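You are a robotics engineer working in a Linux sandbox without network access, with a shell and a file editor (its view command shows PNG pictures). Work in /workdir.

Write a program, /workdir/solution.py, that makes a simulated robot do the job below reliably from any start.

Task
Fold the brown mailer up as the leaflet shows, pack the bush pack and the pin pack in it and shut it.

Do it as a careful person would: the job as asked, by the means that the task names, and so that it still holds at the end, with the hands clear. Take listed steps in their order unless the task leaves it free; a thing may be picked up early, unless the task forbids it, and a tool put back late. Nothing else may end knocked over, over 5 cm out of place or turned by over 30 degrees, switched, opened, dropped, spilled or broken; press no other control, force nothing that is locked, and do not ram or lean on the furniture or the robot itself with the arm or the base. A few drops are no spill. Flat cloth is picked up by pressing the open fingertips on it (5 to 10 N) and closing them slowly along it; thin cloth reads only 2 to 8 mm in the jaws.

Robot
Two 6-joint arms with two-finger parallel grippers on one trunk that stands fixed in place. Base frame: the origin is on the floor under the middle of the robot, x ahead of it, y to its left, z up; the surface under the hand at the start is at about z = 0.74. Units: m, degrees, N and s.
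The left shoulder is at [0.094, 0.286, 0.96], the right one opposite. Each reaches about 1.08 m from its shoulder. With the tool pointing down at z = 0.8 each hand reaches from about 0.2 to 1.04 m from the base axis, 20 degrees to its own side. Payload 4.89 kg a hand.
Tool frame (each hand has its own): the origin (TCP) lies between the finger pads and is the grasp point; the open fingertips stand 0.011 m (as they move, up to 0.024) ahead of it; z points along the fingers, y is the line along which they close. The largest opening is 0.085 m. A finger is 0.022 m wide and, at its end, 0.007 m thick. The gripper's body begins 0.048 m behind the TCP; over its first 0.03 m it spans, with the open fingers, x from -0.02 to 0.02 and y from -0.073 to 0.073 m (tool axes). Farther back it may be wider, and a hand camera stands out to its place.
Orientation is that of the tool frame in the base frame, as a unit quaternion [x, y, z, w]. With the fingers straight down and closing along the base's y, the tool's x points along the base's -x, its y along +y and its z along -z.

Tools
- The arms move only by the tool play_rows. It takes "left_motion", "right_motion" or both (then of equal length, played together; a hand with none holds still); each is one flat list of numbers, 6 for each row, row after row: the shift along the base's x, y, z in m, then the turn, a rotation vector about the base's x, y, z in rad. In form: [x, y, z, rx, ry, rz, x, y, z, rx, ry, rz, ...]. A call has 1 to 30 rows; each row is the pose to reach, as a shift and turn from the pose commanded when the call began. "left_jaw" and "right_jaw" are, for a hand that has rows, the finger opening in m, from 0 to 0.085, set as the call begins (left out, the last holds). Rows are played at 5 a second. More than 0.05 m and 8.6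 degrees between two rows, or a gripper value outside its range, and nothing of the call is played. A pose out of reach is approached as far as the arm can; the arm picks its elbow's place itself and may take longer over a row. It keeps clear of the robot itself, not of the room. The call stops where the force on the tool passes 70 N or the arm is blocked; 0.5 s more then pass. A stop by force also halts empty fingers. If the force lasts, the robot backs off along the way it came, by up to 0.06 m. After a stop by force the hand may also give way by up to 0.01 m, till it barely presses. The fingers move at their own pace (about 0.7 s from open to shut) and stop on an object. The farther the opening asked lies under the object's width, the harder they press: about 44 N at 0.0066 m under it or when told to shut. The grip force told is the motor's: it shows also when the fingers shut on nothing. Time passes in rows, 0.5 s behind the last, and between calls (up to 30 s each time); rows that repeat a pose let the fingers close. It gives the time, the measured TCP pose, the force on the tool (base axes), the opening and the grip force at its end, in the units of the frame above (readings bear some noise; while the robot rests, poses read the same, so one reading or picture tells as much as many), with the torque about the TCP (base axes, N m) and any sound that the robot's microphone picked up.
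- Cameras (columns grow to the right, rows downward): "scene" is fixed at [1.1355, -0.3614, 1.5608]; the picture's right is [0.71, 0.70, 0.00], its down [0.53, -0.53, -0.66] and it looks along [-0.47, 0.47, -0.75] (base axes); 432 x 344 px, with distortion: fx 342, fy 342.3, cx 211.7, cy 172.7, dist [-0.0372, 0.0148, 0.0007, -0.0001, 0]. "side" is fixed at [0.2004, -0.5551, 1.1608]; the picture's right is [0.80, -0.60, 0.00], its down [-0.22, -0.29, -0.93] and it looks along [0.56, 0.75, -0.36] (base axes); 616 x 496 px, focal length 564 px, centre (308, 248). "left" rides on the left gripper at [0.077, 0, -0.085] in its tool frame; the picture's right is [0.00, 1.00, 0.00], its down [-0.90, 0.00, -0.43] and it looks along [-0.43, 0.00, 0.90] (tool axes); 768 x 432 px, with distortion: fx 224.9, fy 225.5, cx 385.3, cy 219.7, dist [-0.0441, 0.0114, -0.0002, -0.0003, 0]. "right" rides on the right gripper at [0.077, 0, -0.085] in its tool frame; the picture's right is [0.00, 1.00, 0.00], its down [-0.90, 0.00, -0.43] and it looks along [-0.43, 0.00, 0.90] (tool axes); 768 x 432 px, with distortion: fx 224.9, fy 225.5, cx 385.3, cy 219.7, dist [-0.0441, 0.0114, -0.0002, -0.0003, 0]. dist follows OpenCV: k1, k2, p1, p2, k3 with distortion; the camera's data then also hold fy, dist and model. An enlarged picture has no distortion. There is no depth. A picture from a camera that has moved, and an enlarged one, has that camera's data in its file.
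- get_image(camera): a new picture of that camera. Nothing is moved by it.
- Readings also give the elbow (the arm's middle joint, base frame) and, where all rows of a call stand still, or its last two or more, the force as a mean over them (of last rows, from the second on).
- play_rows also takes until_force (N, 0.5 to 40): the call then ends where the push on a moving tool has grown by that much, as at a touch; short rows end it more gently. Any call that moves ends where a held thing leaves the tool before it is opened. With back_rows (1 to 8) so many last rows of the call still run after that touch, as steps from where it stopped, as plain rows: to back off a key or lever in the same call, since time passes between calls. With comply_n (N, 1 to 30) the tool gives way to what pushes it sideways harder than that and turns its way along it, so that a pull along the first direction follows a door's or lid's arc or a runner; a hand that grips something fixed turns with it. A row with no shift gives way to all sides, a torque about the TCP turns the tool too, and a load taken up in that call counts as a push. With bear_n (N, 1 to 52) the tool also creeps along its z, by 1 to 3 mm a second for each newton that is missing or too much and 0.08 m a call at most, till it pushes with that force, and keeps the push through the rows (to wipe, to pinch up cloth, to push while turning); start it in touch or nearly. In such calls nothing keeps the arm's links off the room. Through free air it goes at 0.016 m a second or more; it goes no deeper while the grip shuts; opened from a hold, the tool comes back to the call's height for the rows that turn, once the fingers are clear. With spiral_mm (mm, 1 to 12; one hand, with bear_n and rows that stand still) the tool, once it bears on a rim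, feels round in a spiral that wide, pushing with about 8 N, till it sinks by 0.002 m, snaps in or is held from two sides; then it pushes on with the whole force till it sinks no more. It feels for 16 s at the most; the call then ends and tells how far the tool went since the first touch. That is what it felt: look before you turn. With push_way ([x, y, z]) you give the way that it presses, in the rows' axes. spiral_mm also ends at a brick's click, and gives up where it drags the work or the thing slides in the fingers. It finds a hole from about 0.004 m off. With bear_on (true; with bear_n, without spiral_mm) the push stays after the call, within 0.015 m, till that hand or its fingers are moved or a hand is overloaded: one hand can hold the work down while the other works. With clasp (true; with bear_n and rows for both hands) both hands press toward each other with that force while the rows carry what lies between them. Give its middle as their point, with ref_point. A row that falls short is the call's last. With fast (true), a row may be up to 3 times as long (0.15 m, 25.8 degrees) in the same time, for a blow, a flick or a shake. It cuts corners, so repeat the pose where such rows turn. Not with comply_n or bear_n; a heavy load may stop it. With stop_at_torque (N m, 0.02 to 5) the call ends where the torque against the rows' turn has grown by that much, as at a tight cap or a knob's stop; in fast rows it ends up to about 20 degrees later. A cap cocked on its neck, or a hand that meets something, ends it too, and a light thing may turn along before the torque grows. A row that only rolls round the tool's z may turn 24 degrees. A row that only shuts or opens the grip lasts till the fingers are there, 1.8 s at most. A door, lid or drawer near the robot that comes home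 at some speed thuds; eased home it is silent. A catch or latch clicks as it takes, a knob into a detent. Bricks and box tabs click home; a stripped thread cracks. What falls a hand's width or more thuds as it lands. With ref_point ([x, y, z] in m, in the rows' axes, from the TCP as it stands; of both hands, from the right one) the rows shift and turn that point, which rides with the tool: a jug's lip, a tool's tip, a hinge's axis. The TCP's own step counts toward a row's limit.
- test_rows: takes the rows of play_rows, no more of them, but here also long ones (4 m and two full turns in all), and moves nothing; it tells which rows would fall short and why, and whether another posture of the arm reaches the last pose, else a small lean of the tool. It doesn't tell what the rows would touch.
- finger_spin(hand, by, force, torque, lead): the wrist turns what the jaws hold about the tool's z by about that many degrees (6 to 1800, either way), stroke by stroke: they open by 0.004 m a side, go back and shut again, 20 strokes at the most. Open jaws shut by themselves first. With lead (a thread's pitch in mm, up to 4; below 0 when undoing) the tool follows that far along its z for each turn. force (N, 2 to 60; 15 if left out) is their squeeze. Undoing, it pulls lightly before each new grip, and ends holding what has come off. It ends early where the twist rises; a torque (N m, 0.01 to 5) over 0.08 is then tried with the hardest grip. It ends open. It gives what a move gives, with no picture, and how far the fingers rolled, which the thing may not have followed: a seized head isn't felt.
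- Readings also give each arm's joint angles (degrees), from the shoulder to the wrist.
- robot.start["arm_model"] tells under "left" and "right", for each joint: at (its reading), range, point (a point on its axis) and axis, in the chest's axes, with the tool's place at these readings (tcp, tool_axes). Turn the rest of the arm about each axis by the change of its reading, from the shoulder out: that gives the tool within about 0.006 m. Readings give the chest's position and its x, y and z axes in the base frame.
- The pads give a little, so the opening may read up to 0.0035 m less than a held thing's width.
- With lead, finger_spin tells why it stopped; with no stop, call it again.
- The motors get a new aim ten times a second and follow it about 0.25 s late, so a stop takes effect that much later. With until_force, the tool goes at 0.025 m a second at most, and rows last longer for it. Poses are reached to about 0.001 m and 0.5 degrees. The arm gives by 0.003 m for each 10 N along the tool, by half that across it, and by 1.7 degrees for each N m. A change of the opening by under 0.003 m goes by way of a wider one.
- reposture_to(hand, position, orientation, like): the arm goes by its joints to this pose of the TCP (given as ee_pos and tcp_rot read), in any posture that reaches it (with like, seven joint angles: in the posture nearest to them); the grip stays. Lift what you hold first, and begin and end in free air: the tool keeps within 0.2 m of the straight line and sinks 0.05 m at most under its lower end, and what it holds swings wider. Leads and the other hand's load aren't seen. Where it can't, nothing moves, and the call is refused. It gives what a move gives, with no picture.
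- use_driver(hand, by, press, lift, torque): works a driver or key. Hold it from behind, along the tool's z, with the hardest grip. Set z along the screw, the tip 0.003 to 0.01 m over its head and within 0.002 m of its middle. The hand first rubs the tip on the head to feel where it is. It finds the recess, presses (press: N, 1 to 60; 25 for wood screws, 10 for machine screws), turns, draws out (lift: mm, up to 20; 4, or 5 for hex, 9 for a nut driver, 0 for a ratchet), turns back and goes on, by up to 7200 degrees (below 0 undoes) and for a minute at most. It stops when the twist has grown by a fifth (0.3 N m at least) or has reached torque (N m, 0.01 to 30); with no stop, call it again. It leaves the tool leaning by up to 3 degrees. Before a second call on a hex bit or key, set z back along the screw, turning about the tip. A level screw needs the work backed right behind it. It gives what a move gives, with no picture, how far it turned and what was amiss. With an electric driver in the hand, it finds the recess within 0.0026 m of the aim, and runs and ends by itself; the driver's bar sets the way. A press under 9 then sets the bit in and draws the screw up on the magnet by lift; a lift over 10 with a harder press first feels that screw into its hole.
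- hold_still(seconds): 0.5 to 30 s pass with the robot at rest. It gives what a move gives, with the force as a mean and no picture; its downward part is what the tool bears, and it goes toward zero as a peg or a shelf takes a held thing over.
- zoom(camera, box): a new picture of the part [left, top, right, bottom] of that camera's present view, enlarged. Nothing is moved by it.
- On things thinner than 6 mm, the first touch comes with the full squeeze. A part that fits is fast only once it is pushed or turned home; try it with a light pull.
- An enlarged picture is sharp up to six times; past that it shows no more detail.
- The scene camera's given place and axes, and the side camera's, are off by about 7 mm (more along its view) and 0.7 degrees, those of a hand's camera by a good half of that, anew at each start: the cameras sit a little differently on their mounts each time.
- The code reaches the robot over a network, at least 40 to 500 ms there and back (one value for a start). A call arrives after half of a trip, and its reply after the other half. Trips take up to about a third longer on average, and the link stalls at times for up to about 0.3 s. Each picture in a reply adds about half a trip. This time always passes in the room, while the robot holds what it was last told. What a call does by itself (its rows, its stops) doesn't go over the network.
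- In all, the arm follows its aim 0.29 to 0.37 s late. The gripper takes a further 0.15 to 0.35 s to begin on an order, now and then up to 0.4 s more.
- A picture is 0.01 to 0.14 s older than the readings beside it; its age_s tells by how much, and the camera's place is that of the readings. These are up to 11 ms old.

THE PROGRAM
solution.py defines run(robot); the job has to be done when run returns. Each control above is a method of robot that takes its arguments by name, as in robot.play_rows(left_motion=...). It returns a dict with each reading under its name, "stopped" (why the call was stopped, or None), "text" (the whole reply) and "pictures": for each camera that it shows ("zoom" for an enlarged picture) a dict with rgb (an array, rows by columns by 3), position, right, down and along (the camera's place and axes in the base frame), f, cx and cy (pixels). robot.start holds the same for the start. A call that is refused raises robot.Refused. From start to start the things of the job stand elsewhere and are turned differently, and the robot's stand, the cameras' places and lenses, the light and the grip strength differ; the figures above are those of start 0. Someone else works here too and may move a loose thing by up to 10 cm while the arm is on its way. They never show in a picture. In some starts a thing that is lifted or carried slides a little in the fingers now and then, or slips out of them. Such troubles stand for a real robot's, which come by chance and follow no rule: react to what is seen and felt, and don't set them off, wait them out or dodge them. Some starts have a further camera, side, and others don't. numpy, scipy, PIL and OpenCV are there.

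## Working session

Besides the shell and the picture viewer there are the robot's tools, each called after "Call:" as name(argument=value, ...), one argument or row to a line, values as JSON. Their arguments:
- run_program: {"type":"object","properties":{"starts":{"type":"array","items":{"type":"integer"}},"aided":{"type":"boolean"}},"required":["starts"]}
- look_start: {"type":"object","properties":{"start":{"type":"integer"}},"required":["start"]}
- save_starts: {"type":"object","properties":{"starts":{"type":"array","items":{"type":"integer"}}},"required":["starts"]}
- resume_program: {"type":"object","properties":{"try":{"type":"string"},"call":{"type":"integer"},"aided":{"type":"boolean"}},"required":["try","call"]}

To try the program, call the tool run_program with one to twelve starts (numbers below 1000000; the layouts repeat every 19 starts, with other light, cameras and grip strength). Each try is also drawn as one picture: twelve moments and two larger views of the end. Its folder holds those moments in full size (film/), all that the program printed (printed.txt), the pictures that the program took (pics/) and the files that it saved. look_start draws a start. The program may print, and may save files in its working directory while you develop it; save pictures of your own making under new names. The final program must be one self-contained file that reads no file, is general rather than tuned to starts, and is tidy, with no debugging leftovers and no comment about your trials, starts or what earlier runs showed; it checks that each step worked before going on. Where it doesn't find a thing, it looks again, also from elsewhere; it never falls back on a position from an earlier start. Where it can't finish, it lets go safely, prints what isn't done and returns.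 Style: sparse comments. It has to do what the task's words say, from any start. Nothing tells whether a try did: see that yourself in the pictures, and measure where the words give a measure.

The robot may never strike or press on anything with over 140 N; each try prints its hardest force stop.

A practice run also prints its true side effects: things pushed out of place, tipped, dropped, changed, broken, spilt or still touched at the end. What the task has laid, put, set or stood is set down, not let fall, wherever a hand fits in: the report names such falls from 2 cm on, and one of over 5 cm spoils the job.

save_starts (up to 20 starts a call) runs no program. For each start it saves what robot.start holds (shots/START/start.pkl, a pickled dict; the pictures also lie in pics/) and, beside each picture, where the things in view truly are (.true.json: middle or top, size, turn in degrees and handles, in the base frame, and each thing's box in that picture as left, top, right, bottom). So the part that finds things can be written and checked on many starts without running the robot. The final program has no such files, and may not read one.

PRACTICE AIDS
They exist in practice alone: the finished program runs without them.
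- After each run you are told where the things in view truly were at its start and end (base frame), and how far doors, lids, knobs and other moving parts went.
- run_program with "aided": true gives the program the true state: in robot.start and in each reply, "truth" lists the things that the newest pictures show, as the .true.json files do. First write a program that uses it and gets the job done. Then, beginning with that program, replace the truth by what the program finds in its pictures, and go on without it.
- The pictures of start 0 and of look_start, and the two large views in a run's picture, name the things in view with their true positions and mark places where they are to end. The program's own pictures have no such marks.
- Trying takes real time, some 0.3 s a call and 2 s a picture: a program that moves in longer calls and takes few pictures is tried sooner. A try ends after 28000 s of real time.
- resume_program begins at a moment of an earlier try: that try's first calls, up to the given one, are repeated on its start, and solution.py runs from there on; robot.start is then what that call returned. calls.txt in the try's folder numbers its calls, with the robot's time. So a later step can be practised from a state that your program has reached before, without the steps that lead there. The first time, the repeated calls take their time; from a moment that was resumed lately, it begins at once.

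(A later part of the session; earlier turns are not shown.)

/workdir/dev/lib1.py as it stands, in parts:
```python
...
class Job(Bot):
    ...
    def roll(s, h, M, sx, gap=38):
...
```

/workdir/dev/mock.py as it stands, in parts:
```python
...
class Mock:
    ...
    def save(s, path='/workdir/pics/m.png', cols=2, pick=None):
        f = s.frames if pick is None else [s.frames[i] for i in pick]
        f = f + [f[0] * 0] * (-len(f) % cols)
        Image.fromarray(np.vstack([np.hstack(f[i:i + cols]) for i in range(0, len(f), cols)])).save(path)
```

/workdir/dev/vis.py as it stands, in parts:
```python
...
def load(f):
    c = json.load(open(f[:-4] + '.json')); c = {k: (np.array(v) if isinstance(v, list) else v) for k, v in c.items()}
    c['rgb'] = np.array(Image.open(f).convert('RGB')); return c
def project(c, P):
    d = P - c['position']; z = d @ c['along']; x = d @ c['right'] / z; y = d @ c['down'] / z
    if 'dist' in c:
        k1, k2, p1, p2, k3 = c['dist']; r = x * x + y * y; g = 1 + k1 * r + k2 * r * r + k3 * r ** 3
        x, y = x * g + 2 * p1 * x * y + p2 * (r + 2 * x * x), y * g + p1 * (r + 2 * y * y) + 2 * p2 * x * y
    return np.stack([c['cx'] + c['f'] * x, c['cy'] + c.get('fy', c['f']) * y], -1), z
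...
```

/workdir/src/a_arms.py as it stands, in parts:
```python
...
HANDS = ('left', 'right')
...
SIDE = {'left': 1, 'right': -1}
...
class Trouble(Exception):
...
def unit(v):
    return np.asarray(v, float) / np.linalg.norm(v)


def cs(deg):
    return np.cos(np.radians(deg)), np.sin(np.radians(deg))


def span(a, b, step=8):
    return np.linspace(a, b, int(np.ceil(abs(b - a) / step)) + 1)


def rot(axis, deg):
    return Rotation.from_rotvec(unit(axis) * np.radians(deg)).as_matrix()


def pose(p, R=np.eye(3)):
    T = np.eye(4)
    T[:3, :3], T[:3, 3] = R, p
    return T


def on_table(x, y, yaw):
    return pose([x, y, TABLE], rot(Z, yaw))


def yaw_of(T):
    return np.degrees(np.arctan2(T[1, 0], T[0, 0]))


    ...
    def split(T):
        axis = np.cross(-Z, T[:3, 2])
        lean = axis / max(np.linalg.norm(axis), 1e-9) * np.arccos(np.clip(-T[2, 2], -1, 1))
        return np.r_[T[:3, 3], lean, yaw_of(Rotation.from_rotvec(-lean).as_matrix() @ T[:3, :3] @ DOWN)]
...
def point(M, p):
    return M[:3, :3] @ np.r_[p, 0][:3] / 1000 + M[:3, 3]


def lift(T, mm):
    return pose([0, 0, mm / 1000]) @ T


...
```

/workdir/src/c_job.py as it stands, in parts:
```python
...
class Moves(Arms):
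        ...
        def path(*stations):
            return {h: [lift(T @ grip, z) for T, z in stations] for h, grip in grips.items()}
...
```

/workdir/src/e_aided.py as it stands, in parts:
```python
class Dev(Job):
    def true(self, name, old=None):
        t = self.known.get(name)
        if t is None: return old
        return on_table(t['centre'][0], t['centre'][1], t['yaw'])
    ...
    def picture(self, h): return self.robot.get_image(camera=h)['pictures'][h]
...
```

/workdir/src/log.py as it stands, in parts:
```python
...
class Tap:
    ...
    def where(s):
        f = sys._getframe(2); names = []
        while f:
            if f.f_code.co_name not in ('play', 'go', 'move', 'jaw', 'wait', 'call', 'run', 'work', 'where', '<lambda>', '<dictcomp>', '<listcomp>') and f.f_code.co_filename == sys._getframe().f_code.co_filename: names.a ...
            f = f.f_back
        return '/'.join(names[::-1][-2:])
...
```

View /workdir/pics/s.png

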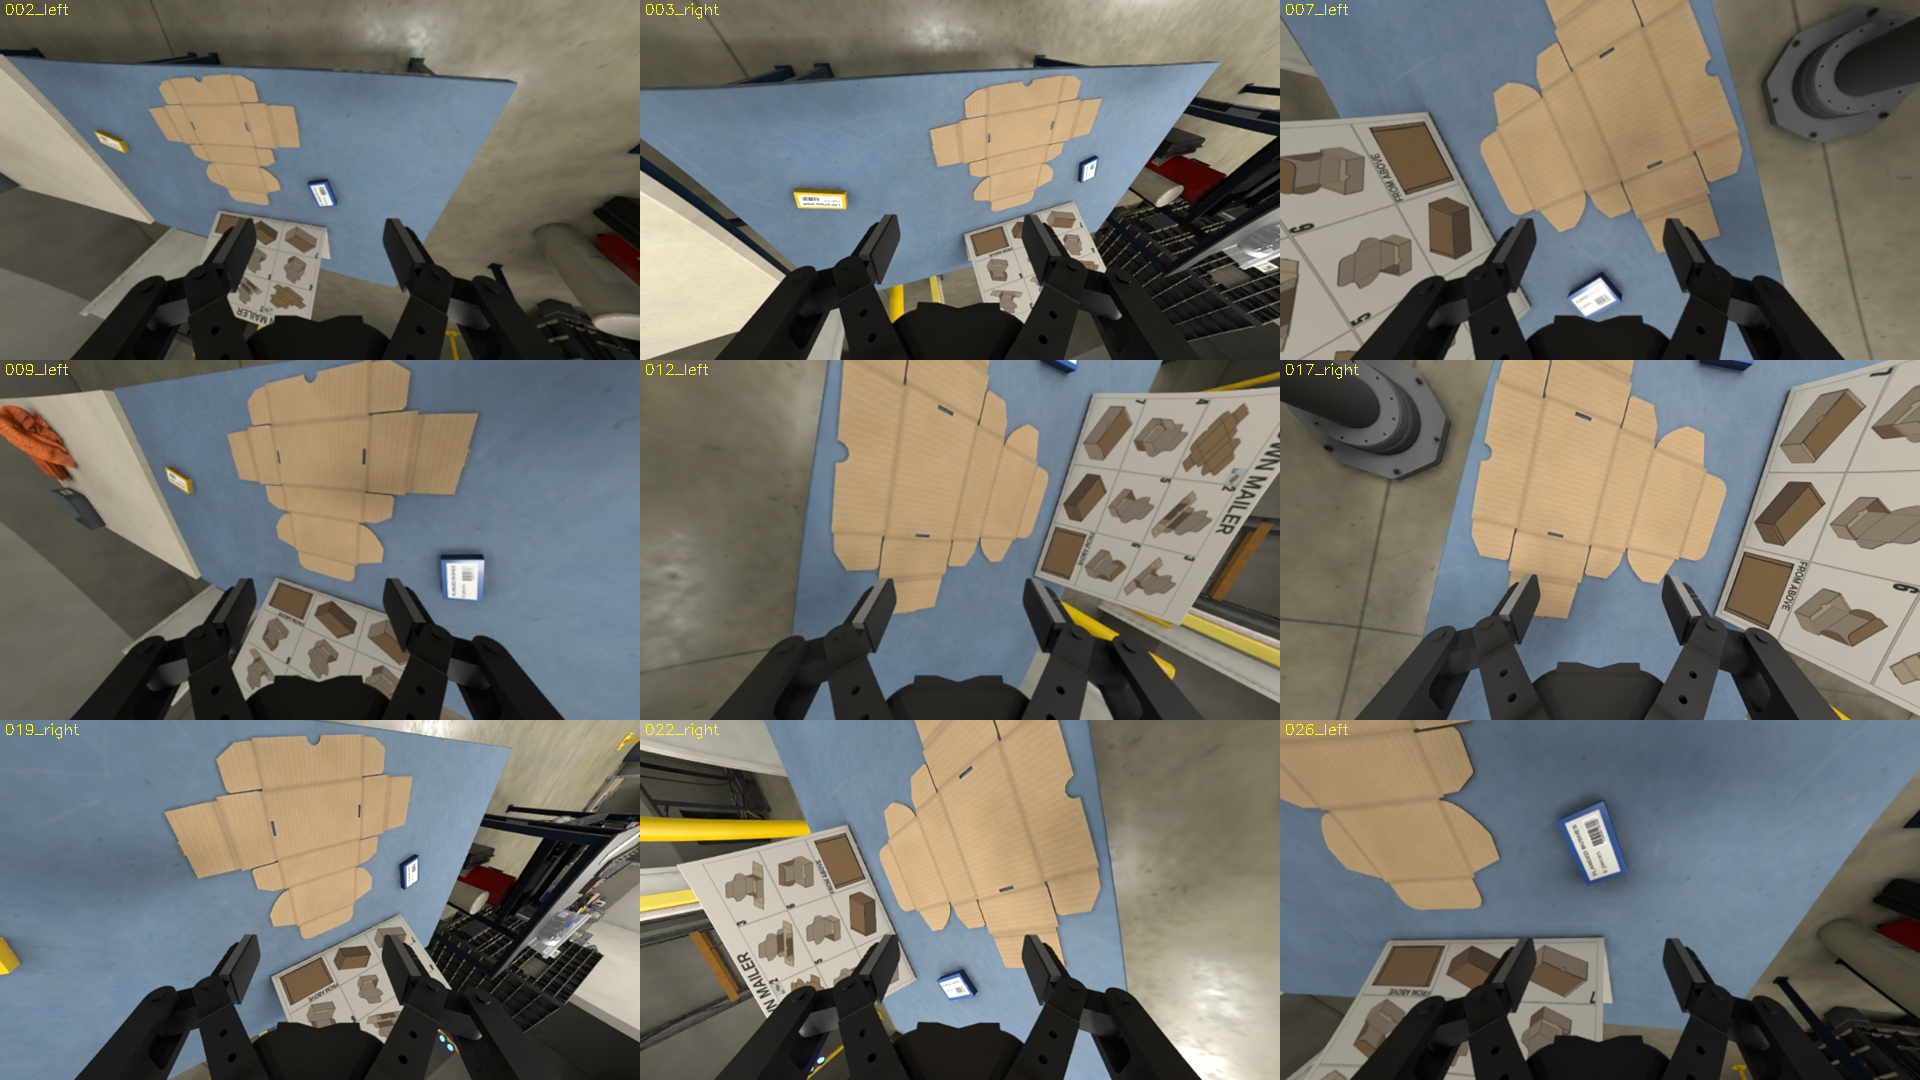

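```bash
cd /workdir/runs/031_start14/pics; python3 - <<'E'
from PIL import Image
import numpy as np, cv2
fs='101_left 102_right 113_left 130_right 138_right 151_right 160_left 177_left 197_left 206_right 225_right 229_right 238_right 246_left 256_left 268_left 269_right 288_left 307_right 317_left 337_left 338_right 276_right 294_left'.split()
W=Image.new('RGB',(6*330,4*280))
for i,f in enumerate(fs):
    a=np.array(Image.open(f+'.png').convert('RGB').crop((220,0,550,280))); cv2.putText(a,f,(4,14),0,0.5,(255,255,0),1)
    W.paste(Image.fromarray(a),(330*(i%6),280*(i//6)))
W.save('/workdir/pics/s.png')
E
```

```text
(no output)
```

View /workdir/pics/s.png

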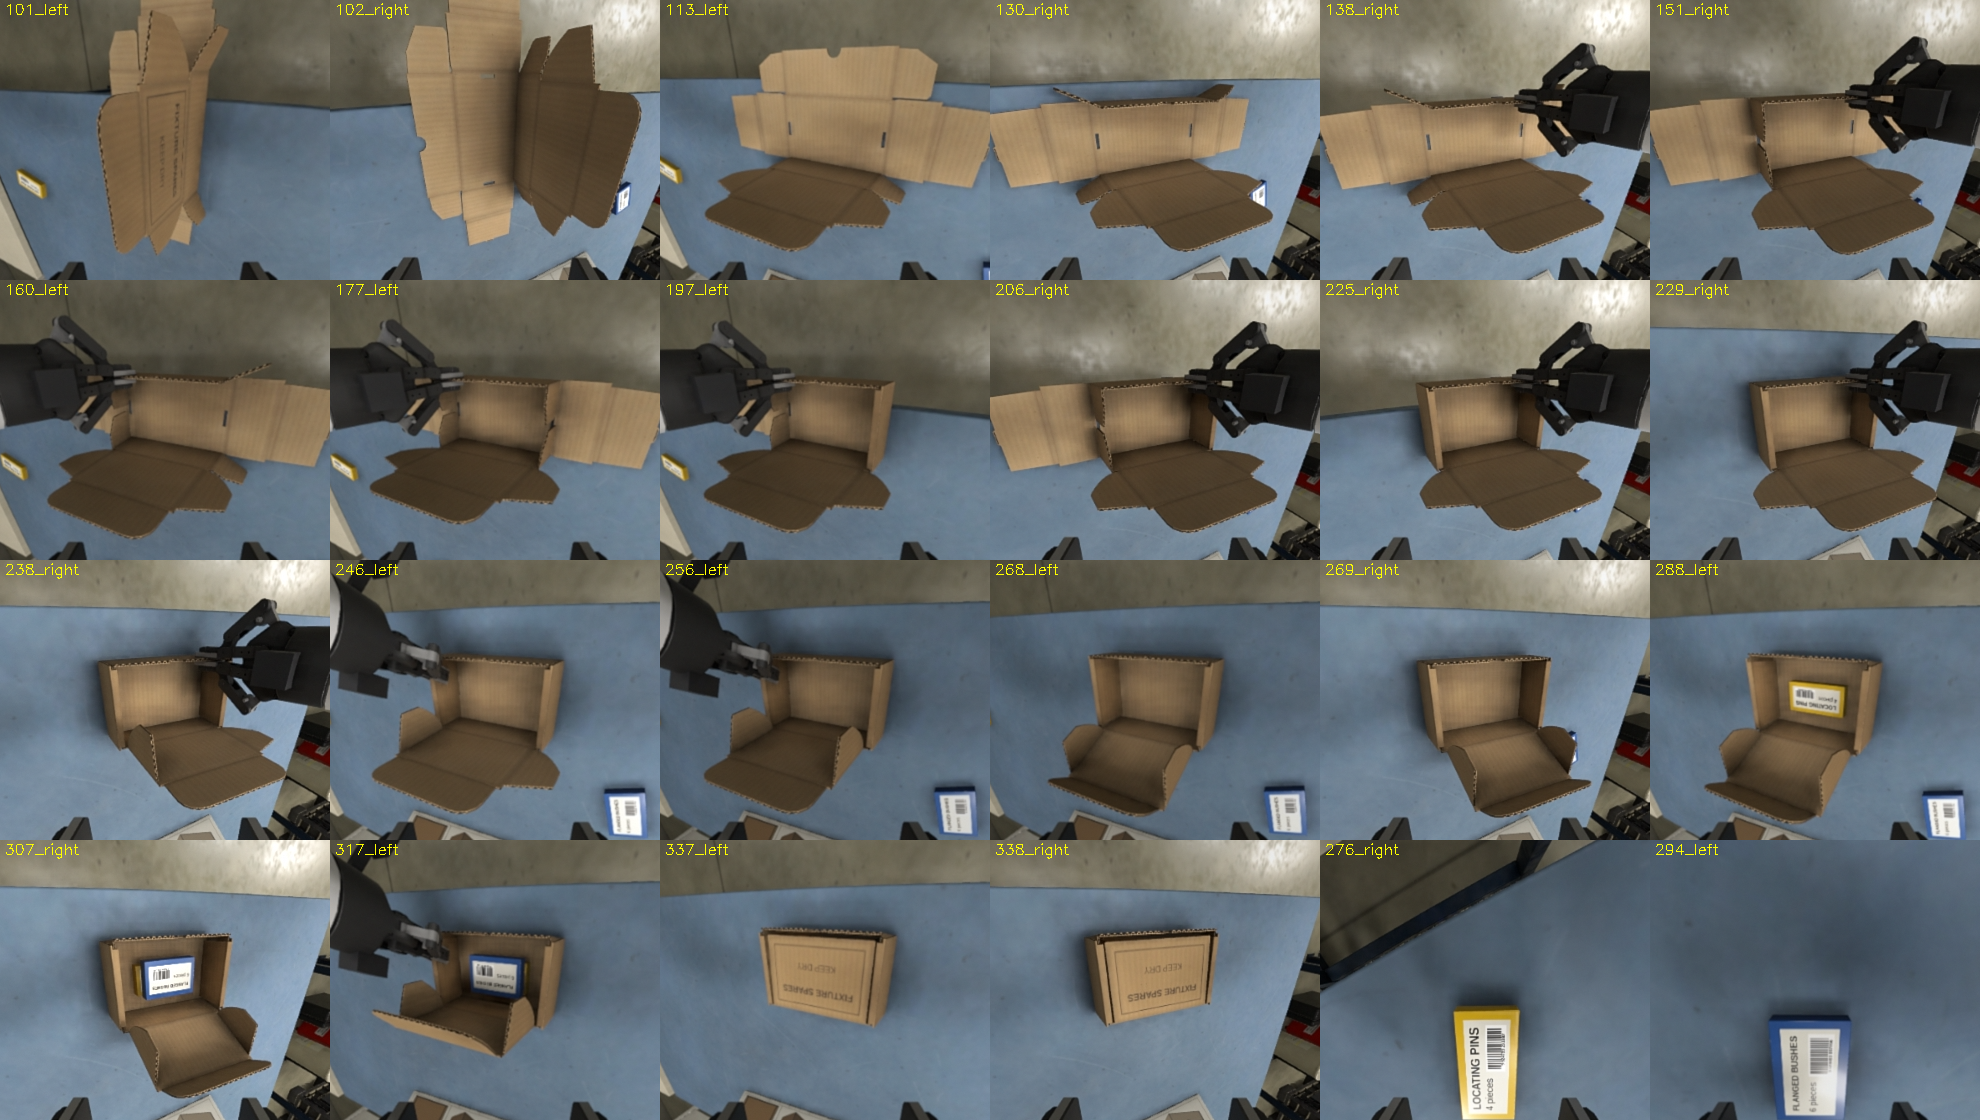

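```bash
cd /workdir; grep -n "PANELS" -A22 dev/mock.py | head -50; python3 - <<'E'
import pickle,json
s=pickle.load(open('/workdir/shots/100/start.pkl','rb')); print(s.keys()); print({k:(type(v).__name__) for k,v in s['pictures']['left'].items()})
import glob; print(glob.glob('/workdir/shots/100/pics/*'))
t=json.load(open(glob.glob('/workdir/shots/100/pics/*scene.true.json')[0])); print(str(t)[:900])
E
```

```text
43:PANELS = {'base': (None, None, None, [rect(-79.3,79.3,-50,50)] + [rect(s*79.3,s*86.5,t*11,t*50) for s in (1,-1) for t in (1,-1)] + [rect(s*84,s*86.5,-11,11) for s in (1,-1)], 0),
44-  'front wall': ('base', (0,-51.5), (-1,0), [rect(-85,85,-109.4,-53)], 170),
45-  'back wall': ('base', (0,51.5), (1,0), [rect(-85,85,53,109.4)], 170),
46-  'lid': ('back wall', (0,109.4), (1,0), [rect(-76.5,76.5,110.5,208)], 153),
47-  'tuck flap': ('lid', (0,208), (1,0), [[(-72.5,209),(72.5,209),(72.5,246),(68,255),(58,260),(-58,260),(-68,255),(-72.5,246)]], 145)}
48-for n, s in (('right', 1), ('left', -1)):
49-    m = (lambda P: P) if s > 0 else mirror
50:    PANELS[n + ' front ear'] = ('front wall', (s*85,-81), (0,-s), [m(flipy(EAR))], 52)
51:    PANELS[n + ' back ear'] = ('back wall', (s*85,81), (0,-s), [m(EAR)], 52)
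52:    PANELS[n + ' lid wing'] = ('lid', (s*76.5,155), (0,-s), [m(WING)], 89)
53:    PANELS[n + ' outer wall'] = ('base', (s*88,0), (0,-s), [m(rect(88.5,146,-52.7,52.7))], 103)
54:    PANELS[n + ' wall top'] = (n + ' outer wall', (s*146,0), (0,-s), [m(rect(146,153,-48.5,48.5))], 97)
55:    PANELS[n + ' inner wall'] = (n + ' wall top', (s*153,0), (0,-s), [m([(153,-48.3),(209,-45.5),(209,45.5),(153,48.3)])], 97)
56-def depth(g): return 0.024 - 0.0572 + np.sqrt(0.0575**2 - (g / 2 - 0.0057)**2)
57-class Refused(Exception): pass
58-class Mock:
59-    Refused = Refused
60-    def __init__(s, xy=(0.72, 0.0), yaw=-90, edge=0.66, sett=0.555, packs=((0.8, 0.4, 0), (0.8, -0.4, 0)), angles={}, hands=None, limit=95):
61-        s.edge = edge; s.sett = sett; s.meshes = {}
62-        def mesh(name, V): s.meshes[name] = np.array(V); return '<geom name="%s" type="mesh" mesh="%s" %%s/>' % (name, name)
63-        def body(n):
64:            par, pv, ax, polys, _ = PANELS[n]; o = np.array(pv or (0, 0)); po = np.array(PANELS[par][1] or (0, 0)) if par else o
65-            x = '<body name="%s" pos="%f %f 0">' % (n, *((o - po) / 1000)) if par else '<body name="base" pos="%f %f 0.7415" euler="0 0 %f"><freejoint/>' % (*xy, yaw)
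66-            top = limit if 'top' in n else 178
67-            if par: x += '<joint name="%s" axis="%f %f 0" armature="2e-5" damping="0.002" range="-120 %f" solreflimit="0.004 1"/>' % (n, *ax, top)
68-            for i, P in enumerate(polys):
69-                x += mesh('%s#%d' % (n, i), [((a - o[0]) / 1000, (b - o[1]) / 1000, z) for a, b in P for z in (-0.0015, 0.0015)]) % 'density="200" friction="0.4"'
70:            return x + ''.join(body(k) for k, v in PANELS.items() if v[0] == n) + '</body>'
71-        card = body('base'); hx = ''; act = ''; eq = ''
72-        def box(x0, x1, y0, y1, z0, z1): return [(a / 1000, b / 1000, c / 1000) for a in (x0, x1) for b in (y0, y1) for c in (z0, z1)]
73-        def prism(yz, hw): return [(x / 1000, y / 1000, z / 1000) for y, z in yz for x in (-hw, hw)]
74-        def cyl(r, z0, z1): return [(r / 1000 * np.cos(a), r / 1000 * np.sin(a), z / 1000) for a in np.arange(12) * np.pi / 6 for z in (z0, z1)]
75-        for k, h in enumerate(HANDS):
76-            G = 'contype="%d" conaffinity="%d" friction="0.7" mass="0.02"' % (2 << k, 7 - (2 << k))
77-            hx += '<body name="%s" gravcomp="1">' % h
78-            for a, ax in zip('xyz', np.eye(3)):
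79-                hx += '<joint name="%s%s" type="slide" axis="%f %f %f" armature="2" damping="150"/>' % (h, a, *ax); act += '<position joint="%s%s" kp="3000"/>' % (h, a)
80-            for a, ax in zip('abc', np.eye(3)):
81-                hx += '<joint name="%s%s" axis="%f %f %f" armature="0.02" damping="1.6"/>' % (h, a, *ax); act += '<position joint="%s%s" kp="34"/>' % (h, a)
82-            hx += '<inertial pos="0 0 0" mass="0.1" diaginertia="0.001 0.001 0.001"/><body name="%s tool" gravcomp="1" quat="0 0 1 0">' % h
83-            hx += mesh(h + ' palm', prism([(20,-50.5),(-20,-50.5),(42,-85),(-42,-85),(37,-106),(-37,-106)], 12)) % G
84-            hx += mesh(h + ' body', cyl(38, -104, -205)) % G + mesh(h + ' sidebox', box(-55, -30, -15, 15, -122, -84)) % G + mesh(h + ' camera', box(64, 98, -14, 14, -117, -84)) % G + mesh(h + ' bracket', box(36, 70, -6, 6, -126, -104)) % G
85-            for sg, nm in ((1, 'p'), (-1, 'n')):
86-                hx += '<body name="%s finger%s" gravcomp="1"><joint name="%s%s" type="slide" axis="0 %d 0" armature="0.5" damping="%d" range="-0.001 0.0428"/><joint name="%s%sz" type="slide" axis="0 0 1" armature="0.2"/>' % (h, nm, h, nm, sg, 250, h, nm)
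87-                pad = [(x / 1000, sg * y / 1000, z / 1000) for y in (0, 6.5) for x, z in ((11,-13.5),(-11,-13.5),(11,21),(-11,21),(9,24),(-9,24))]
88-                hx += mesh(h + ' pad' + nm, pad) % G
89-                hx += mesh(h + ' back' + nm, prism([(sg * y, z) for y, z in ((6.5,17.5),(11,17.5),(12.7,14.5),(12.7,-20),(6.5,-20))], 7)) % G
90-                hx += mesh(h + ' heel' + nm, prism([(sg * y, z) for y, z in ((1.5,-17),(12,-14),(28,-21),(31,-27),(27,-33),(2,-26))], 13)) % G + '</body>'
91-                for part in ('coupler', 'link'):
92-                    L = 24.7 if part == 'coupler' else 29
dict_keys(['stopped', 'text', 'time_s', 'left_ee_pos', 'left_tcp_rot', 'left_wrist_force', 'left_ft_torque', 'left_finger_gap', 'left_gripper_force', 'left_joint angles', 'left_elbow', 'right_ee_pos', 'right_tcp_rot', 'right_wrist_force', 'right_ft_torque', 'right_finger_gap', 'right_gripper_force', 'right_joint angles', 'right_elbow', 'chest position', 'chest axes', 'pictures', 'arm_model'])
{'position': 'ndarray', 'right': 'ndarray', 'down': 'ndarray', 'along': 'ndarray', 'f': 'float', 'cx': 'float', 'cy': 'float', 'fy': 'float', 'dist': 'ndarray', 'model': 'str', 'age_s': 'float', 'rgb': 'ndarray'}
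['/workdir/shots/100/pics/000_scene.png', '/workdir/shots/100/pics/000_left.json', '/workdir/shots/100/pics/000_left.png', '/workdir/shots/100/pics/000_side.true.json', '/workdir/shots/100/pics/000_scene.json', '/workdir/shots/100/pics/000_scene.true.json', '/workdir/shots/100/pics/000_right.true.json', '/workdir/shots/100/pics/000_right.png', '/workdir/shots/100/pics/000_left.true.json', '/workdir/shots/100/pics/000_side.json', '/workdir/shots/100/pics/000_right.json', '/workdir/shots/100/pics/000_side.png']
{'time_s': 0.0, 'things': [{'name': 'brown mailer', 'centre': [0.735, 0.006, 0.741], 'size': [0.176, 0.103, 0.003], 'yaw': 39.0, 'tilt': 0, 'foot_top_z': [0.74, 0.743], 'box': [174, 174, 227, 238]}, {'name': 'bush pack', 'centre': [0.863, 0.277, 0.748], 'size': [0.082, 0.054, 0.016], 'yaw': 70.0, 'tilt': 0, 'foot_top_z': [0.74, 0.756], 'box': [259, 268, 304, 312]}, {'name': 'brown mailer inside', 'top': [0.732, 0.01, 0.743], 'size': [0.132, 0.076], 'yaw': 39.0}, {'name': 'pin pack', 'centre': [0.708, -0.258, 0.748], 'size': [0.092, 0.044, 0.016], 'yaw': -117.0, 'tilt': 0, 'foot_top_z': [0.74, 0.756], 'box': [105, 148, 135, 179]}, {'name': 'brown mailer left inner wall', 'centre': [0.593, -0.107, 0.741], 'handles': [[0.577, -0.12, 0.741]], 'moves': 'turns', 'axis': [-0.62, 0.78, 0.0], 'pivot': [0.615, -0.089, 0.741], 'now': -0.0, 'shut_open': [90.0, 0.0], 'box': [169, 143, 203, 163]}, {'n
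```

```bash
cd /workdir; cat > src/b_see.py <<'E'


# ---------------------------------------------------------------- the mailer

def both_halves(half):
    return half + [(-x, y) for x, y in half[::-1]]


def cut_panels():
    """For each panel: its parent, a point on its crease, the way it leaves the crease, and its outline."""
    notch = [(10.5 * cs(a)[0], -109.4 + 10.5 * cs(a)[1]) for a in (80, 55, 25, 0)]
    corner = [(56.5 + 16 * cs(a)[0], 244.5 + 16 * cs(a)[1]) for a in (0, 30, 60, 90)]
    panels = {
        'floor': (None, (0, 0), Y, both_halves([(88.3, -51.5), (88.3, 51.5)])),
        'front wall': ('floor', (0, -51.5), -Y, both_halves(notch + [(85, -109.4), (85, -51.5)])),
        'back wall': ('floor', (0, 51.5), Y, both_halves([(85, 51.5), (85, 109.6)])),
        'lid': ('back wall', (0, 109.6), Y, both_halves([(77, 109.6), (77, 209)])),
        'flap': ('lid', (0, 209), Y, both_halves([(72.5, 209)] + corner))}
    ear = [(85, 55), (128, 55), (132, 59), (132, 92), (108, 106), (85, 107)]
    wing = [(77, 111), (87, 113), (100, 122), (112, 135), (125.5, 153), (125.5, 184), (77, 200)]
    inner = [(153.2, 48.3), (209.2, 45.5), (209.2, 9), (212.3, 9)]
    for h in HANDS:
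        for name, parent, outline in (
                ('front ear', 'front wall', [(x, -y) for x, y in ear]),
                ('back ear', 'back wall', ear),
                ('wing', 'lid', wing),
                ('outer wall', 'floor', [(88.3, 52.7), (146.4, 52.7), (146.4, -52.7), (88.3, -52.7)]),
                ('ridge', h + ' outer wall', [(146.4, 48.5), (153.2, 48.5), (153.2, -48.5), (146.4, -48.5)]),
                ('inner wall', h + ' ridge', inner + [(x, -y) for x, y in inner[::-1]])):
            outline = [(-SIDE[h] * x, y) for x, y in outline]
            panels[h + ' ' + name] = (parent, outline[0], -SIDE[h] * X, outline)
    return panels


PANELS = cut_panels()
CREASES = list(PANELS)[1:]


def unfold(M, angles):
    """The pose of each panel, and for each the creases (name, point, axis) that move it."""
    poses, chains = {'floor': lift(M, 1.5)}, {'floor': []}
    for name in CREASES:
        parent, at, way, _ = PANELS[name]
        T, p, axis = poses[parent], np.r_[at, 0] / 1000, np.cross(way, Z)
        R = rot(axis, angles[name])
        poses[name] = T @ pose(p - R @ p, R)
        chains[name] = chains[parent] + [(name, point(T, at), T[:3, :3] @ axis)]
    return poses, chains


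def place(T, mm):
    return np.asarray(mm, float) @ T[:3, :np.shape(mm)[-1]].T / 1000 + T[:3, 3]
E
cat > dev/ds.py <<'E'
import sys, json, glob, numpy as np, cv2
sys.path.insert(0, '/workdir/dev')
from PIL import Image
NAMES = {'tuck flap': 'flap'}
for h in ('left', 'right'): NAMES[h + ' wall top'] = h + ' ridge'; NAMES[h + ' lid wing'] = h + ' wing'
def code(*fs):
    g = {}; exec(compile(''.join(open('/workdir/src/' + f).read() for f in fs), 'sol', 'exec'), g); return g
def load(f):
    c = json.load(open(f[:-4] + '.json')); c = {k: (np.array(v) if isinstance(v, list) else v) for k, v in c.items()}
    c['rgb'] = np.array(Image.open(f).convert('RGB')); return c
def looks(run):
    L = [json.loads(l) for l in open('/workdir/runs/%s/looks.jsonl' % run)]
    fs = sorted(f for f in glob.glob('/workdir/runs/%s/pics/*.png' % run) if '/000_' not in f)
    for l, f in zip(L, fs):
        l['file'] = f; l['angles'] = {NAMES.get(k, k): v['now'] for k, v in l['known'].items() if 'now' in v}
    return L
RUNS = ['028_start18', '028_start11', '028_start0', '028_start5'] + ['031_start%d' % s for s in (5, 0, 11, 14, 9, 2)]
EDGES = {0:.55,1:.55,2:.6,3:.6,4:.65,5:.55,6:.55,7:.65,8:.65,9:.55,10:.55,11:.6,12:.6,13:.6,14:.65,15:.6,16:.55,17:.6,18:.7}
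E
cat > dev/p1.py <<'E'
from ds import *
globals().update(code('a_arms.py','b_see.py'))
from vis import project
np.set_printoptions(precision=2,suppress=True,linewidth=200)
for run in RUNS:
    edge=EDGES[int(run.split('start')[1])%19]; acc={k:[] for k in 'ctf'}
    for l in looks(run)[::2]:
        c=load(l['file']); t=l['known']['brown mailer']; M=on_table(*t['centre'][:2],t['yaw'])
        if 'brown mailer' not in l['fresh']: continue
        poses,_=unfold(M,{k:l['angles'].get(k,0) for k in CREASES}); S=np.zeros((432,768),np.uint8)
        for k,T in poses.items():
            uv,z=project(c,place(T,PANELS[k][3]))
            if z.min()>0.03 and abs(uv).max()<3000: cv2.fillPoly(S,[uv.astype(np.int32)],1)
        def region(x0,x1,y0,y1):
            R=np.zeros_like(S); g=np.stack(np.meshgrid(np.arange(x0,x1,.002),np.arange(y0,y1,.002),[0.74]),-1).reshape(-1,3); uv,z=project(c,g)
            ok=(z>0.05)&(uv[:,0]>0)&(uv[:,0]<767)&(uv[:,1]>0)&(uv[:,1]<250); R[uv[ok,1].astype(int),uv[ok,0].astype(int)]=1; return R>0
        I=cv2.GaussianBlur(c['rgb'].astype(np.float32),(0,0),0.7)+2; F=np.dstack([np.log(I[...,0]/I[...,2]),np.log(I[...,0]*I[...,2]/I[...,1]**2),np.log(I.mean(2))])
        out=cv2.dilate(S,np.ones((13,13)))==0; near=cv2.dilate(S,np.ones((61,61)))>0; bright=I.mean(2)>45
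        T=region(edge+.02,edge+.3,-.4,.4)&out
        if T.sum()<500: continue
        ref=np.median(F[T],0); acc['t'].append(F[T&near&bright]-ref); acc['f'].append(F[region(edge-.2,edge-.03,-.4,.4)&out&near&bright]-ref); ins=cv2.erode(S,np.ones((11,11)))>0; ins[250:]=0; acc['c'].append(F[ins&(F[...,0]-ref[0]>0.55)&bright]-ref); acc.setdefault('r',[]).append(ref[None])
    print(run,'ref',np.percentile(np.vstack(acc['r']),[0,50,100],axis=0).T.ravel())
    for k in 'ctf': print('  ',k,*np.percentile(np.vstack(acc[k]),[1,10,50,90,99],axis=0).T)
E
cd dev; python3 p1.py
```

```text
028_start18 ref [-0.31 -0.28 -0.21 -0.09 -0.09 -0.06  4.59  4.73  4.89]
   c [0.71 0.74 0.78 0.87 1.  ] [-0.15 -0.11 -0.09 -0.07 -0.05] [-0.86 -0.63  0.11  0.26  0.32]
   t [-0.07 -0.04  0.    0.03  0.54] [-0.12 -0.02 -0.    0.02  0.03] [-0.43 -0.15 -0.    0.15  0.27]
   f [0.35 0.47 0.52 0.56 0.59] [-0.15 -0.13 -0.1  -0.06 -0.  ] [-0.82 -0.57 -0.35  0.06  0.42]
028_start11 ref [-0.26 -0.16 -0.13 -0.13 -0.12 -0.07  4.47  4.67  4.84]
   c [0.72 0.75 0.78 0.88 0.95] [-0.16 -0.12 -0.1  -0.08 -0.05] [-0.85 -0.59  0.12  0.27  0.43]
   t [-0.06 -0.03  0.    0.03  0.55] [-0.04 -0.02 -0.    0.02  0.04] [-0.6  -0.21 -0.02  0.1   0.19]
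   f [0.4  0.47 0.53 0.56 0.61] [-0.16 -0.13 -0.11 -0.06 -0.01] [-0.75 -0.55 -0.33 -0.01  0.22]
028_start0 ref [-0.39 -0.36 -0.3  -0.07 -0.04 -0.03  4.7   4.86  4.96]
   c [0.71 0.74 0.76 0.79 0.8 ] [-0.1  -0.09 -0.08 -0.06 -0.05] [-0.2  -0.06  0.12  0.23  0.34]
   t [-0.07 -0.04 -0.    0.03  0.51] [-0.1  -0.01  0.    0.02  0.03] [-0.55 -0.16 -0.01  0.07  0.18]
   f [0.36 0.42 0.51 0.54 0.56] [-0.14 -0.12 -0.09 -0.03  0.  ] [-0.69 -0.42 -0.26  0.15  0.36]
028_start5 ref [-0.27 -0.25 -0.2  -0.09 -0.08 -0.05  4.62  4.82  4.96]
   c [0.7  0.73 0.76 0.79 0.8 ] [-0.11 -0.1  -0.09 -0.07 -0.06] [-0.16 -0.02  0.13  0.25  0.44]
   t [-0.07 -0.04 -0.01  0.03  1.01] [-0.45 -0.02  0.    0.02  0.03] [-0.42 -0.15 -0.01  0.09  0.18]
   f [0.32 0.46 0.54 0.58 0.6 ] [-0.17 -0.15 -0.12 -0.06  0.02] [-0.81 -0.56 -0.38 -0.09  0.15]
031_start5 ref [-0.26 -0.24 -0.19 -0.09 -0.05 -0.04  4.68  4.83  4.97]
   c [0.7  0.73 0.77 0.89 0.98] [-0.16 -0.12 -0.09 -0.07 -0.05] [-0.93 -0.61  0.09  0.23  0.28]
   t [-0.06 -0.03  0.01  0.04  0.26] [-0.03 -0.02  0.    0.02  0.03] [-0.54 -0.14  0.    0.12  0.2 ]
   f [0.32 0.4  0.48 0.53 0.57] [-0.14 -0.12 -0.08 -0.02  0.02] [-0.83 -0.54  0.02  0.37  0.53]
031_start0 ref [-0.39 -0.36 -0.32 -0.07 -0.04 -0.03  4.63  4.84  4.98]
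   c [0.71 0.74 0.77 0.83 0.91] [-0.13 -0.1  -0.08 -0.06 -0.04] [-0.87 -0.61  0.07  0.24  0.35]
   t [-0.07 -0.04  0.    0.03  0.47] [-0.08 -0.02  0.    0.02  0.03] [-0.56 -0.2  -0.02  0.08  0.19]
   f [0.32 0.45 0.51 0.54 0.56] [-0.14 -0.12 -0.1  -0.04  0.03] [-1.02 -0.56 -0.33 -0.02  0.24]
031_start11 ref [-0.26 -0.16 -0.13 -0.13 -0.12 -0.07  4.47  4.7   4.86]
   c [0.72 0.75 0.78 0.88 0.97] [-0.17 -0.12 -0.1  -0.08 -0.05] [-0.93 -0.66  0.11  0.28  0.43]
   t [-0.06 -0.03  0.    0.03  0.15] [-0.03 -0.02 -0.    0.02  0.04] [-0.56 -0.22 -0.02  0.09  0.2 ]
   f [0.39 0.47 0.53 0.57 0.61] [-0.16 -0.14 -0.11 -0.06 -0.01] [-0.76 -0.58 -0.35 -0.02  0.22]
031_start14 ref [-0.31 -0.29 -0.26 -0.04 -0.04 -0.03  4.61  4.79  4.96]
   c [0.7  0.73 0.77 0.86 0.94] [-0.14 -0.11 -0.09 -0.07 -0.05] [-0.89 -0.66  0.09  0.23  0.29]
   t [-0.05 -0.03 -0.    0.03  0.15] [-0.03 -0.02 -0.    0.02  0.03] [-0.57 -0.18 -0.02  0.08  0.18]
   f [0.36 0.46 0.52 0.55 0.57] [-0.14 -0.12 -0.1  -0.05  0.01] [-0.96 -0.52 -0.33  0.04  0.19]
031_start9 ref [-0.33 -0.28 -0.25 -0.09 -0.08 -0.07  4.75  4.92  5.03]
   c [0.7  0.73 0.76 0.85 0.94] [-0.13 -0.1  -0.08 -0.06 -0.04] [-0.98 -0.72  0.06  0.3   0.35]
   t [-0.08 -0.04  0.01  0.05  0.99] [-0.42 -0.02 -0.    0.02  0.04] [-0.69 -0.23 -0.01  0.12  0.28]
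   f [0.28 0.43 0.5  0.54 0.56] [-0.14 -0.12 -0.1  -0.03  0.04] [-1.15 -0.66 -0.42 -0.02  0.16]
031_start2 ref [-0.32 -0.25 -0.22 -0.04 -0.03 -0.    4.87  5.    5.12]
   c [0.67 0.69 0.73 0.82 0.91] [-0.12 -0.09 -0.07 -0.05 -0.04] [-0.95 -0.58  0.11  0.25  0.31]
   t [-0.08 -0.05  0.    0.04  0.6 ] [-0.26 -0.02 -0.    0.02  0.04] [-0.87 -0.16 -0.    0.09  0.38]
   f [0.32 0.41 0.49 0.53 0.55] [-0.14 -0.12 -0.1  -0.04  0.03] [-1.11 -0.51 -0.33  0.03  0.2 ]
```

```bash
cd /workdir; python3 - <<'E'
s=open('src/b_see.py').read()
s+='''

def rim_of(outline):
    """Points along an outline, each with the outline's direction and outward normal there."""
    corners, rows = np.array(outline, float), []
    sense = np.sign(cv2.contourArea(corners.astype(np.float32), True))
    for a, b in zip(corners, np.roll(corners, -1, 0)):
        count, way = int(np.linalg.norm(b - a) / 5), unit(b - a)
        rows += [[a + (b - a) * (i + 0.5) / count, way, sense * way[::-1] * [1, -1]] for i in range(count)]
    return np.array(rows).transpose(1, 0, 2)


def filling_of(outline, step=22):
    corners = np.array(outline, np.float32)
    xs, ys = [span(a + 3, b - 3, step) for a, b in zip(corners.min(0), corners.max(0))]
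    return np.array([(x, y) for x in xs for y in ys if cv2.pointPolygonTest(corners, (x, y), True) > 2])


RIMS = {name: rim_of(panel[3]) for name, panel in PANELS.items()}
FILLINGS = {name: filling_of(panel[3]) for name, panel in PANELS.items()}


# ---------------------------------------------------------------- seeing

class View:
    """A hand camera's picture. mount is that camera's shift (m) and turn (rad) from its given place."""

    def __init__(self, picture, hand, mount):
        self.picture, self.hand, self.mount = picture, hand, mount
        self.rgb = picture['rgb'].astype(np.float32) + 2
        smooth = cv2.GaussianBlur(self.rgb, (0, 0), 0.7)
        warmth, lit = np.log(smooth[..., 0] / smooth[..., 2]), smooth.mean(2) > 60
        bluest = lit & (warmth < np.percentile(warmth[lit], 4) + 0.15)
        self.table_colour = np.median(smooth[bluest], 0)
        self.warmth = warmth - np.median(warmth[bluest])
        self.bright = smooth.mean(2) / self.table_colour.mean()
        self.card = ((self.warmth > 0.64) & (self.bright > 0.2)).astype(np.float32)
        self.ground = ((self.warmth < 0.6) & (self.bright > 0.42)).astype(np.float32)

    def camera(self):
        axes = np.column_stack([self.picture[k] for k in ('right', 'down', 'along')])
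        return self.picture['position'] + axes @ self.mount[:3], axes @ Rotation.from_rotvec(self.mount[3:]).as_matrix()

    def pixels(self, P):
        position, axes = self.camera()
        c, d = self.picture, (P - position) @ axes
        x, y = [np.clip(d[..., i] / np.maximum(d[..., 2], 1e-3), -3, 3) for i in (0, 1)]
        k1, k2, p1, p2, k3 = c.get('dist', np.zeros(5))
        r = x * x + y * y
        g = 1 + r * (k1 + r * (k2 + r * k3))
        x, y = x * g + 2 * p1 * x * y + p2 * (r + 2 * x * x), y * g + 2 * p2 * x * y + p1 * (r + 2 * y * y)
        return np.stack([c['cx'] + c['f'] * x, c['cy'] + c.get('fy', c['f']) * y], -1) - 0.5

    def silhouette(self, poses):
        mask = np.zeros(self.card.shape, np.uint8)
        for name, T in poses.items():
            for z in (-1.5, 1.5):
                corners = self.pixels(place(T, [(x, y, z) for x, y in PANELS[name][3]]))
                cv2.fillPoly(mask, [np.round(corners * 8).astype(np.int32)], 1, shift=3)
        return mask.astype(np.float32)

    def overlap(self, poses):
        return float(np.sum(self.silhouette(poses) * (self.card - self.ground)))

    def outline(self, poses):
        """Points of the panels' rims that stand against the background, with the outward normal in the picture."""
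        mask, found = self.silhouette(poses), []
        for name, T in poses.items():
            spots, ways, outward = RIMS[name]
            P = place(T, spots)
            uv = self.pixels(P)
            tangent, out = [self.pixels(place(T, spots + d)) - uv for d in (ways, outward)]
            n = tangent[:, ::-1] * [1, -1] / np.maximum(np.linalg.norm(tangent, axis=1, keepdims=True), 1e-9)
            n *= np.where(np.sum(n * out, 1, keepdims=True) < 0, -1, 1)
            face = np.sign(np.sum(n * (self.pixels(P + T[:3, 2] / 1000) - uv), 1, keepdims=True))
            found.append((np.full(len(P), name), P + face * T[:3, 2] * 0.0015, n))
        names, P, n = map(np.concatenate, zip(*found))
        uv = self.pixels(P)
        clear = (sample(mask, uv + 2.5 * n) + sample(mask, uv + 5 * n) < 0.2) & (sample(mask, uv - 3 * n) > 0.5)
        return names[clear], P[clear], n[clear]

    def edges(self, uv, n, search):
        """How many pixels along n the nearest step from card to background lies; NaN where there is none."""
        def across(image, offsets):
            return sample(image, uv[:, None] + n[:, None] * offsets[..., None])
        t = np.arange(-search, search + 0.1, 0.5)
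        step = np.minimum.reduce([across(self.card, t - 2), across(self.card, t - 3),
                                  across(self.ground, t + 2), across(self.ground, t + 3)]) > 0.6
        offset = t[np.argmax(step * (2 * search - abs(t)), 1)]
        for _ in range(3):
            colours = across(self.rgb, offset[:, None] + np.linspace(-2.5, 2.5, 11))
            ends = colours[:, [0, -1]]
            blends = np.linalg.solve(ends @ ends.transpose(0, 2, 1) + 5 * np.eye(2), ends @ colours.transpose(0, 2, 1))
            offset = offset + 2.75 - 0.5 * np.clip(blends[:, 1], 0, 1).sum(1)
        return np.where(step.any(1), offset, np.nan)


def sample(image, uv):
    rows = np.asarray(uv, np.float32).reshape(len(uv), -1, 2)
    return cv2.remap(image, rows, None, cv2.INTER_LINEAR).reshape(uv.shape[:-1] + image.shape[2:])


def fit(views, M, angles, slack, calibrate=False):
    """Moves the model till its outline lies on the pictured one. slack: each crease's doubt in degrees.

    Returns the pose, the angles, and the share of the outline's points that agree among those that can be judged.
    """
    expected, angles = np.radians([angles[k] for k in CREASES]), dict(angles)
    mounts, first = {v.hand: v.mount for v in views}, 3 + len(CREASES)
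    doubt = np.r_[0.02, 0.02, 0.1, np.radians([slack[k] for k in CREASES]),
                  np.tile([0.004] * 3 + [0.007] * 3, 2) * (1 if calibrate else 1e-6)]
    for search in (14, 14, 10, 7, 5, 3, 3, 3):
        poses, chains = unfold(M, angles)
        off = np.zeros(len(doubt))
        off[3:first] = np.radians([angles[k] for k in CREASES]) - expected
        if calibrate:
            off[first:] = np.ravel([mounts.get(h, np.zeros(6)) for h in HANDS])
        A, b, agree, judged = np.diag(doubt ** -2), -off / doubt ** 2, 0, 1
        for v in views:
            names, P, n = v.outline(poses)
            if len(P) == 0:
                continue
            uv, (position, axes) = v.pixels(P), v.camera()
            g = np.column_stack([np.sum(n * (v.pixels(P + 1e-4 * e) - uv), 1) * 1e4 for e in np.eye(3)])
            J, column = np.zeros((len(P), len(doubt))), first + 6 * HANDS.index(v.hand)
            J[:, :3] = np.c_[g[:, :2], np.cross(P - M[:3, 3], g)[:, 2]]
            J[:, column:column + 6] = -np.c_[g @ axes, np.cross(P - position, g) @ axes]
            for name in set(names):
                on = names == name
                for crease, at, axis in chains[name]:
                    J[on, 3 + CREASES.index(crease)] = np.cross(P[on] - at, g[on]) @ axis
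            r = v.edges(uv, n, search)
            w = np.nan_to_num(1 / (1 + (r / (0.25 * search)) ** 2)) / (0.3 * search) ** 2
            A, b = A + J.T @ (J * w[:, None]), b + J.T @ (w * np.nan_to_num(r))
            inner, outer = [sample(v.card + v.ground, uv + k * n) > 0.6 for k in (-3, 3)]
            agree, judged = agree + np.sum(abs(r) < 1.5), judged + np.sum(inner & outer | (abs(r) < 1.5))
            v.debug = (names, uv, n, r)
        step = np.linalg.solve(A, b)
        M = on_table(*(M[:2, 3] + step[:2]), yaw_of(M) + np.degrees(step[2]))
        angles = {k: angles[k] + a for k, a in zip(CREASES, np.degrees(step[3:first]))}
        for h, mount in mounts.items():
            mount += calibrate * step[first:].reshape(2, 6)[HANDS.index(h)]
    return M, angles, agree / max(judged, 40)
'''
open('src/b_see.py','w').write(s)
E
cat > dev/p2.py <<'E'
from ds import *
import time,pickle
globals().update(code('a_arms.py','b_see.py'))
np.set_printoptions(precision=2,suppress=True,linewidth=200)
out={}
for run in RUNS:
    L=looks(run); mounts={h:np.zeros(6) for h in HANDS}
    vs=[View(load(l['file']),l['camera'],mounts[l['camera']]) for l in L[:8]]
    t=L[7]['known']['brown mailer']; M0=on_table(*t['centre'][:2],t['yaw']); t0=time.process_time()
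    M,a,q=fit(vs,M0,dict.fromkeys(CREASES,0),dict.fromkeys(CREASES,0.01),True)
    r=np.concatenate([v.debug[3] for v in vs]); r=r[np.isfinite(r)]
    print(run,'err',1000*(M[:2,3]-M0[:2,3]),'%.2f'%(yaw_of(M)-t['yaw']),'q %.2f n %d res %.2f mad %.2f'%(q,len(r),np.median(r),1.48*np.median(abs(r-np.median(r)))),*[np.r_[1000*m[:3],np.degrees(m[3:])] for m in mounts.values()],'%.1fs'%(time.process_time()-t0))
    out[run]=mounts
pickle.dump(out,open('mounts.pkl','wb'))
E
cd dev; python3 p2.py
```

```text
028_start18 err [-0.44  0.33] -0.22 q 0.94 n 1867 res 0.08 mad 0.41 [ 2.9  -0.95 -4.21  0.04 -0.13 -0.44] [-5.    0.03  1.15 -0.51 -0.29 -0.25] 0.8s
028_start11 err [-0.11  0.5 ] 0.38 q 0.98 n 1908 res 0.10 mad 0.42 [-1.91  0.97 10.03  0.08  0.01 -0.13] [-1.47 -0.7  11.19 -0.05 -0.21 -0.02] 0.9s
028_start0 err [ 0.72 -0.61] 0.33 q 0.96 n 1821 res 0.07 mad 0.31 [-1.71  0.79 -2.73  0.03 -0.18 -0.11] [-0.51  3.64 -1.02 -0.15 -0.1  -0.32] 0.8s
028_start5 err [-0.35 -0.02] -0.36 q 0.96 n 1810 res 0.08 mad 0.34 [-2.44  1.45  2.14 -0.01 -0.02 -0.08] [ 1.68 -1.54 -0.39 -0.1   0.06  0.05] 0.9s
031_start5 err [-0.39 -0.1 ] -0.38 q 0.96 n 1808 res 0.08 mad 0.36 [-2.38  1.17  2.21 -0.03 -0.06 -0.08] [ 1.53 -1.56 -0.38 -0.1   0.07  0.05] 0.9s
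031_start0 err [ 0.51 -0.55] 0.35 q 0.96 n 1815 res 0.07 mad 0.31 [-1.7   0.79 -2.82  0.04 -0.16 -0.14] [-0.51  3.21 -1.09 -0.18 -0.09 -0.33] 0.7s
031_start11 err [-0.01  0.61] 0.39 q 0.98 n 1915 res 0.11 mad 0.42 [-1.89  0.83 10.05  0.05  0.01 -0.13] [-1.55 -0.64 11.15 -0.04 -0.19 -0.02] 0.8s
031_start14 err [-0.2  -0.97] -0.18 q 0.99 n 1931 res 0.08 mad 0.32 [ 0.96 -2.3  -3.13 -0.07  0.03  0.  ] [ 1.46 -0.29 -7.78  0.08 -0.65  0.01] 0.7s
031_start9 err [-0.4 -0.3] -0.23 q 0.98 n 1913 res 0.12 mad 0.32 [-4.58  2.21  4.29  0.08 -0.08 -0.1 ] [-2.25 -0.15  4.3  -0.01  0.01  0.18] 0.7s
031_start2 err [-0.15  0.4 ] -0.13 q 0.98 n 1911 res 0.06 mad 0.30 [ 0.71  1.62  2.59  0.06 -0.03  0.27] [-3.56 -1.96  2.93 -0.2   0.17 -0.08] 0.8s
```

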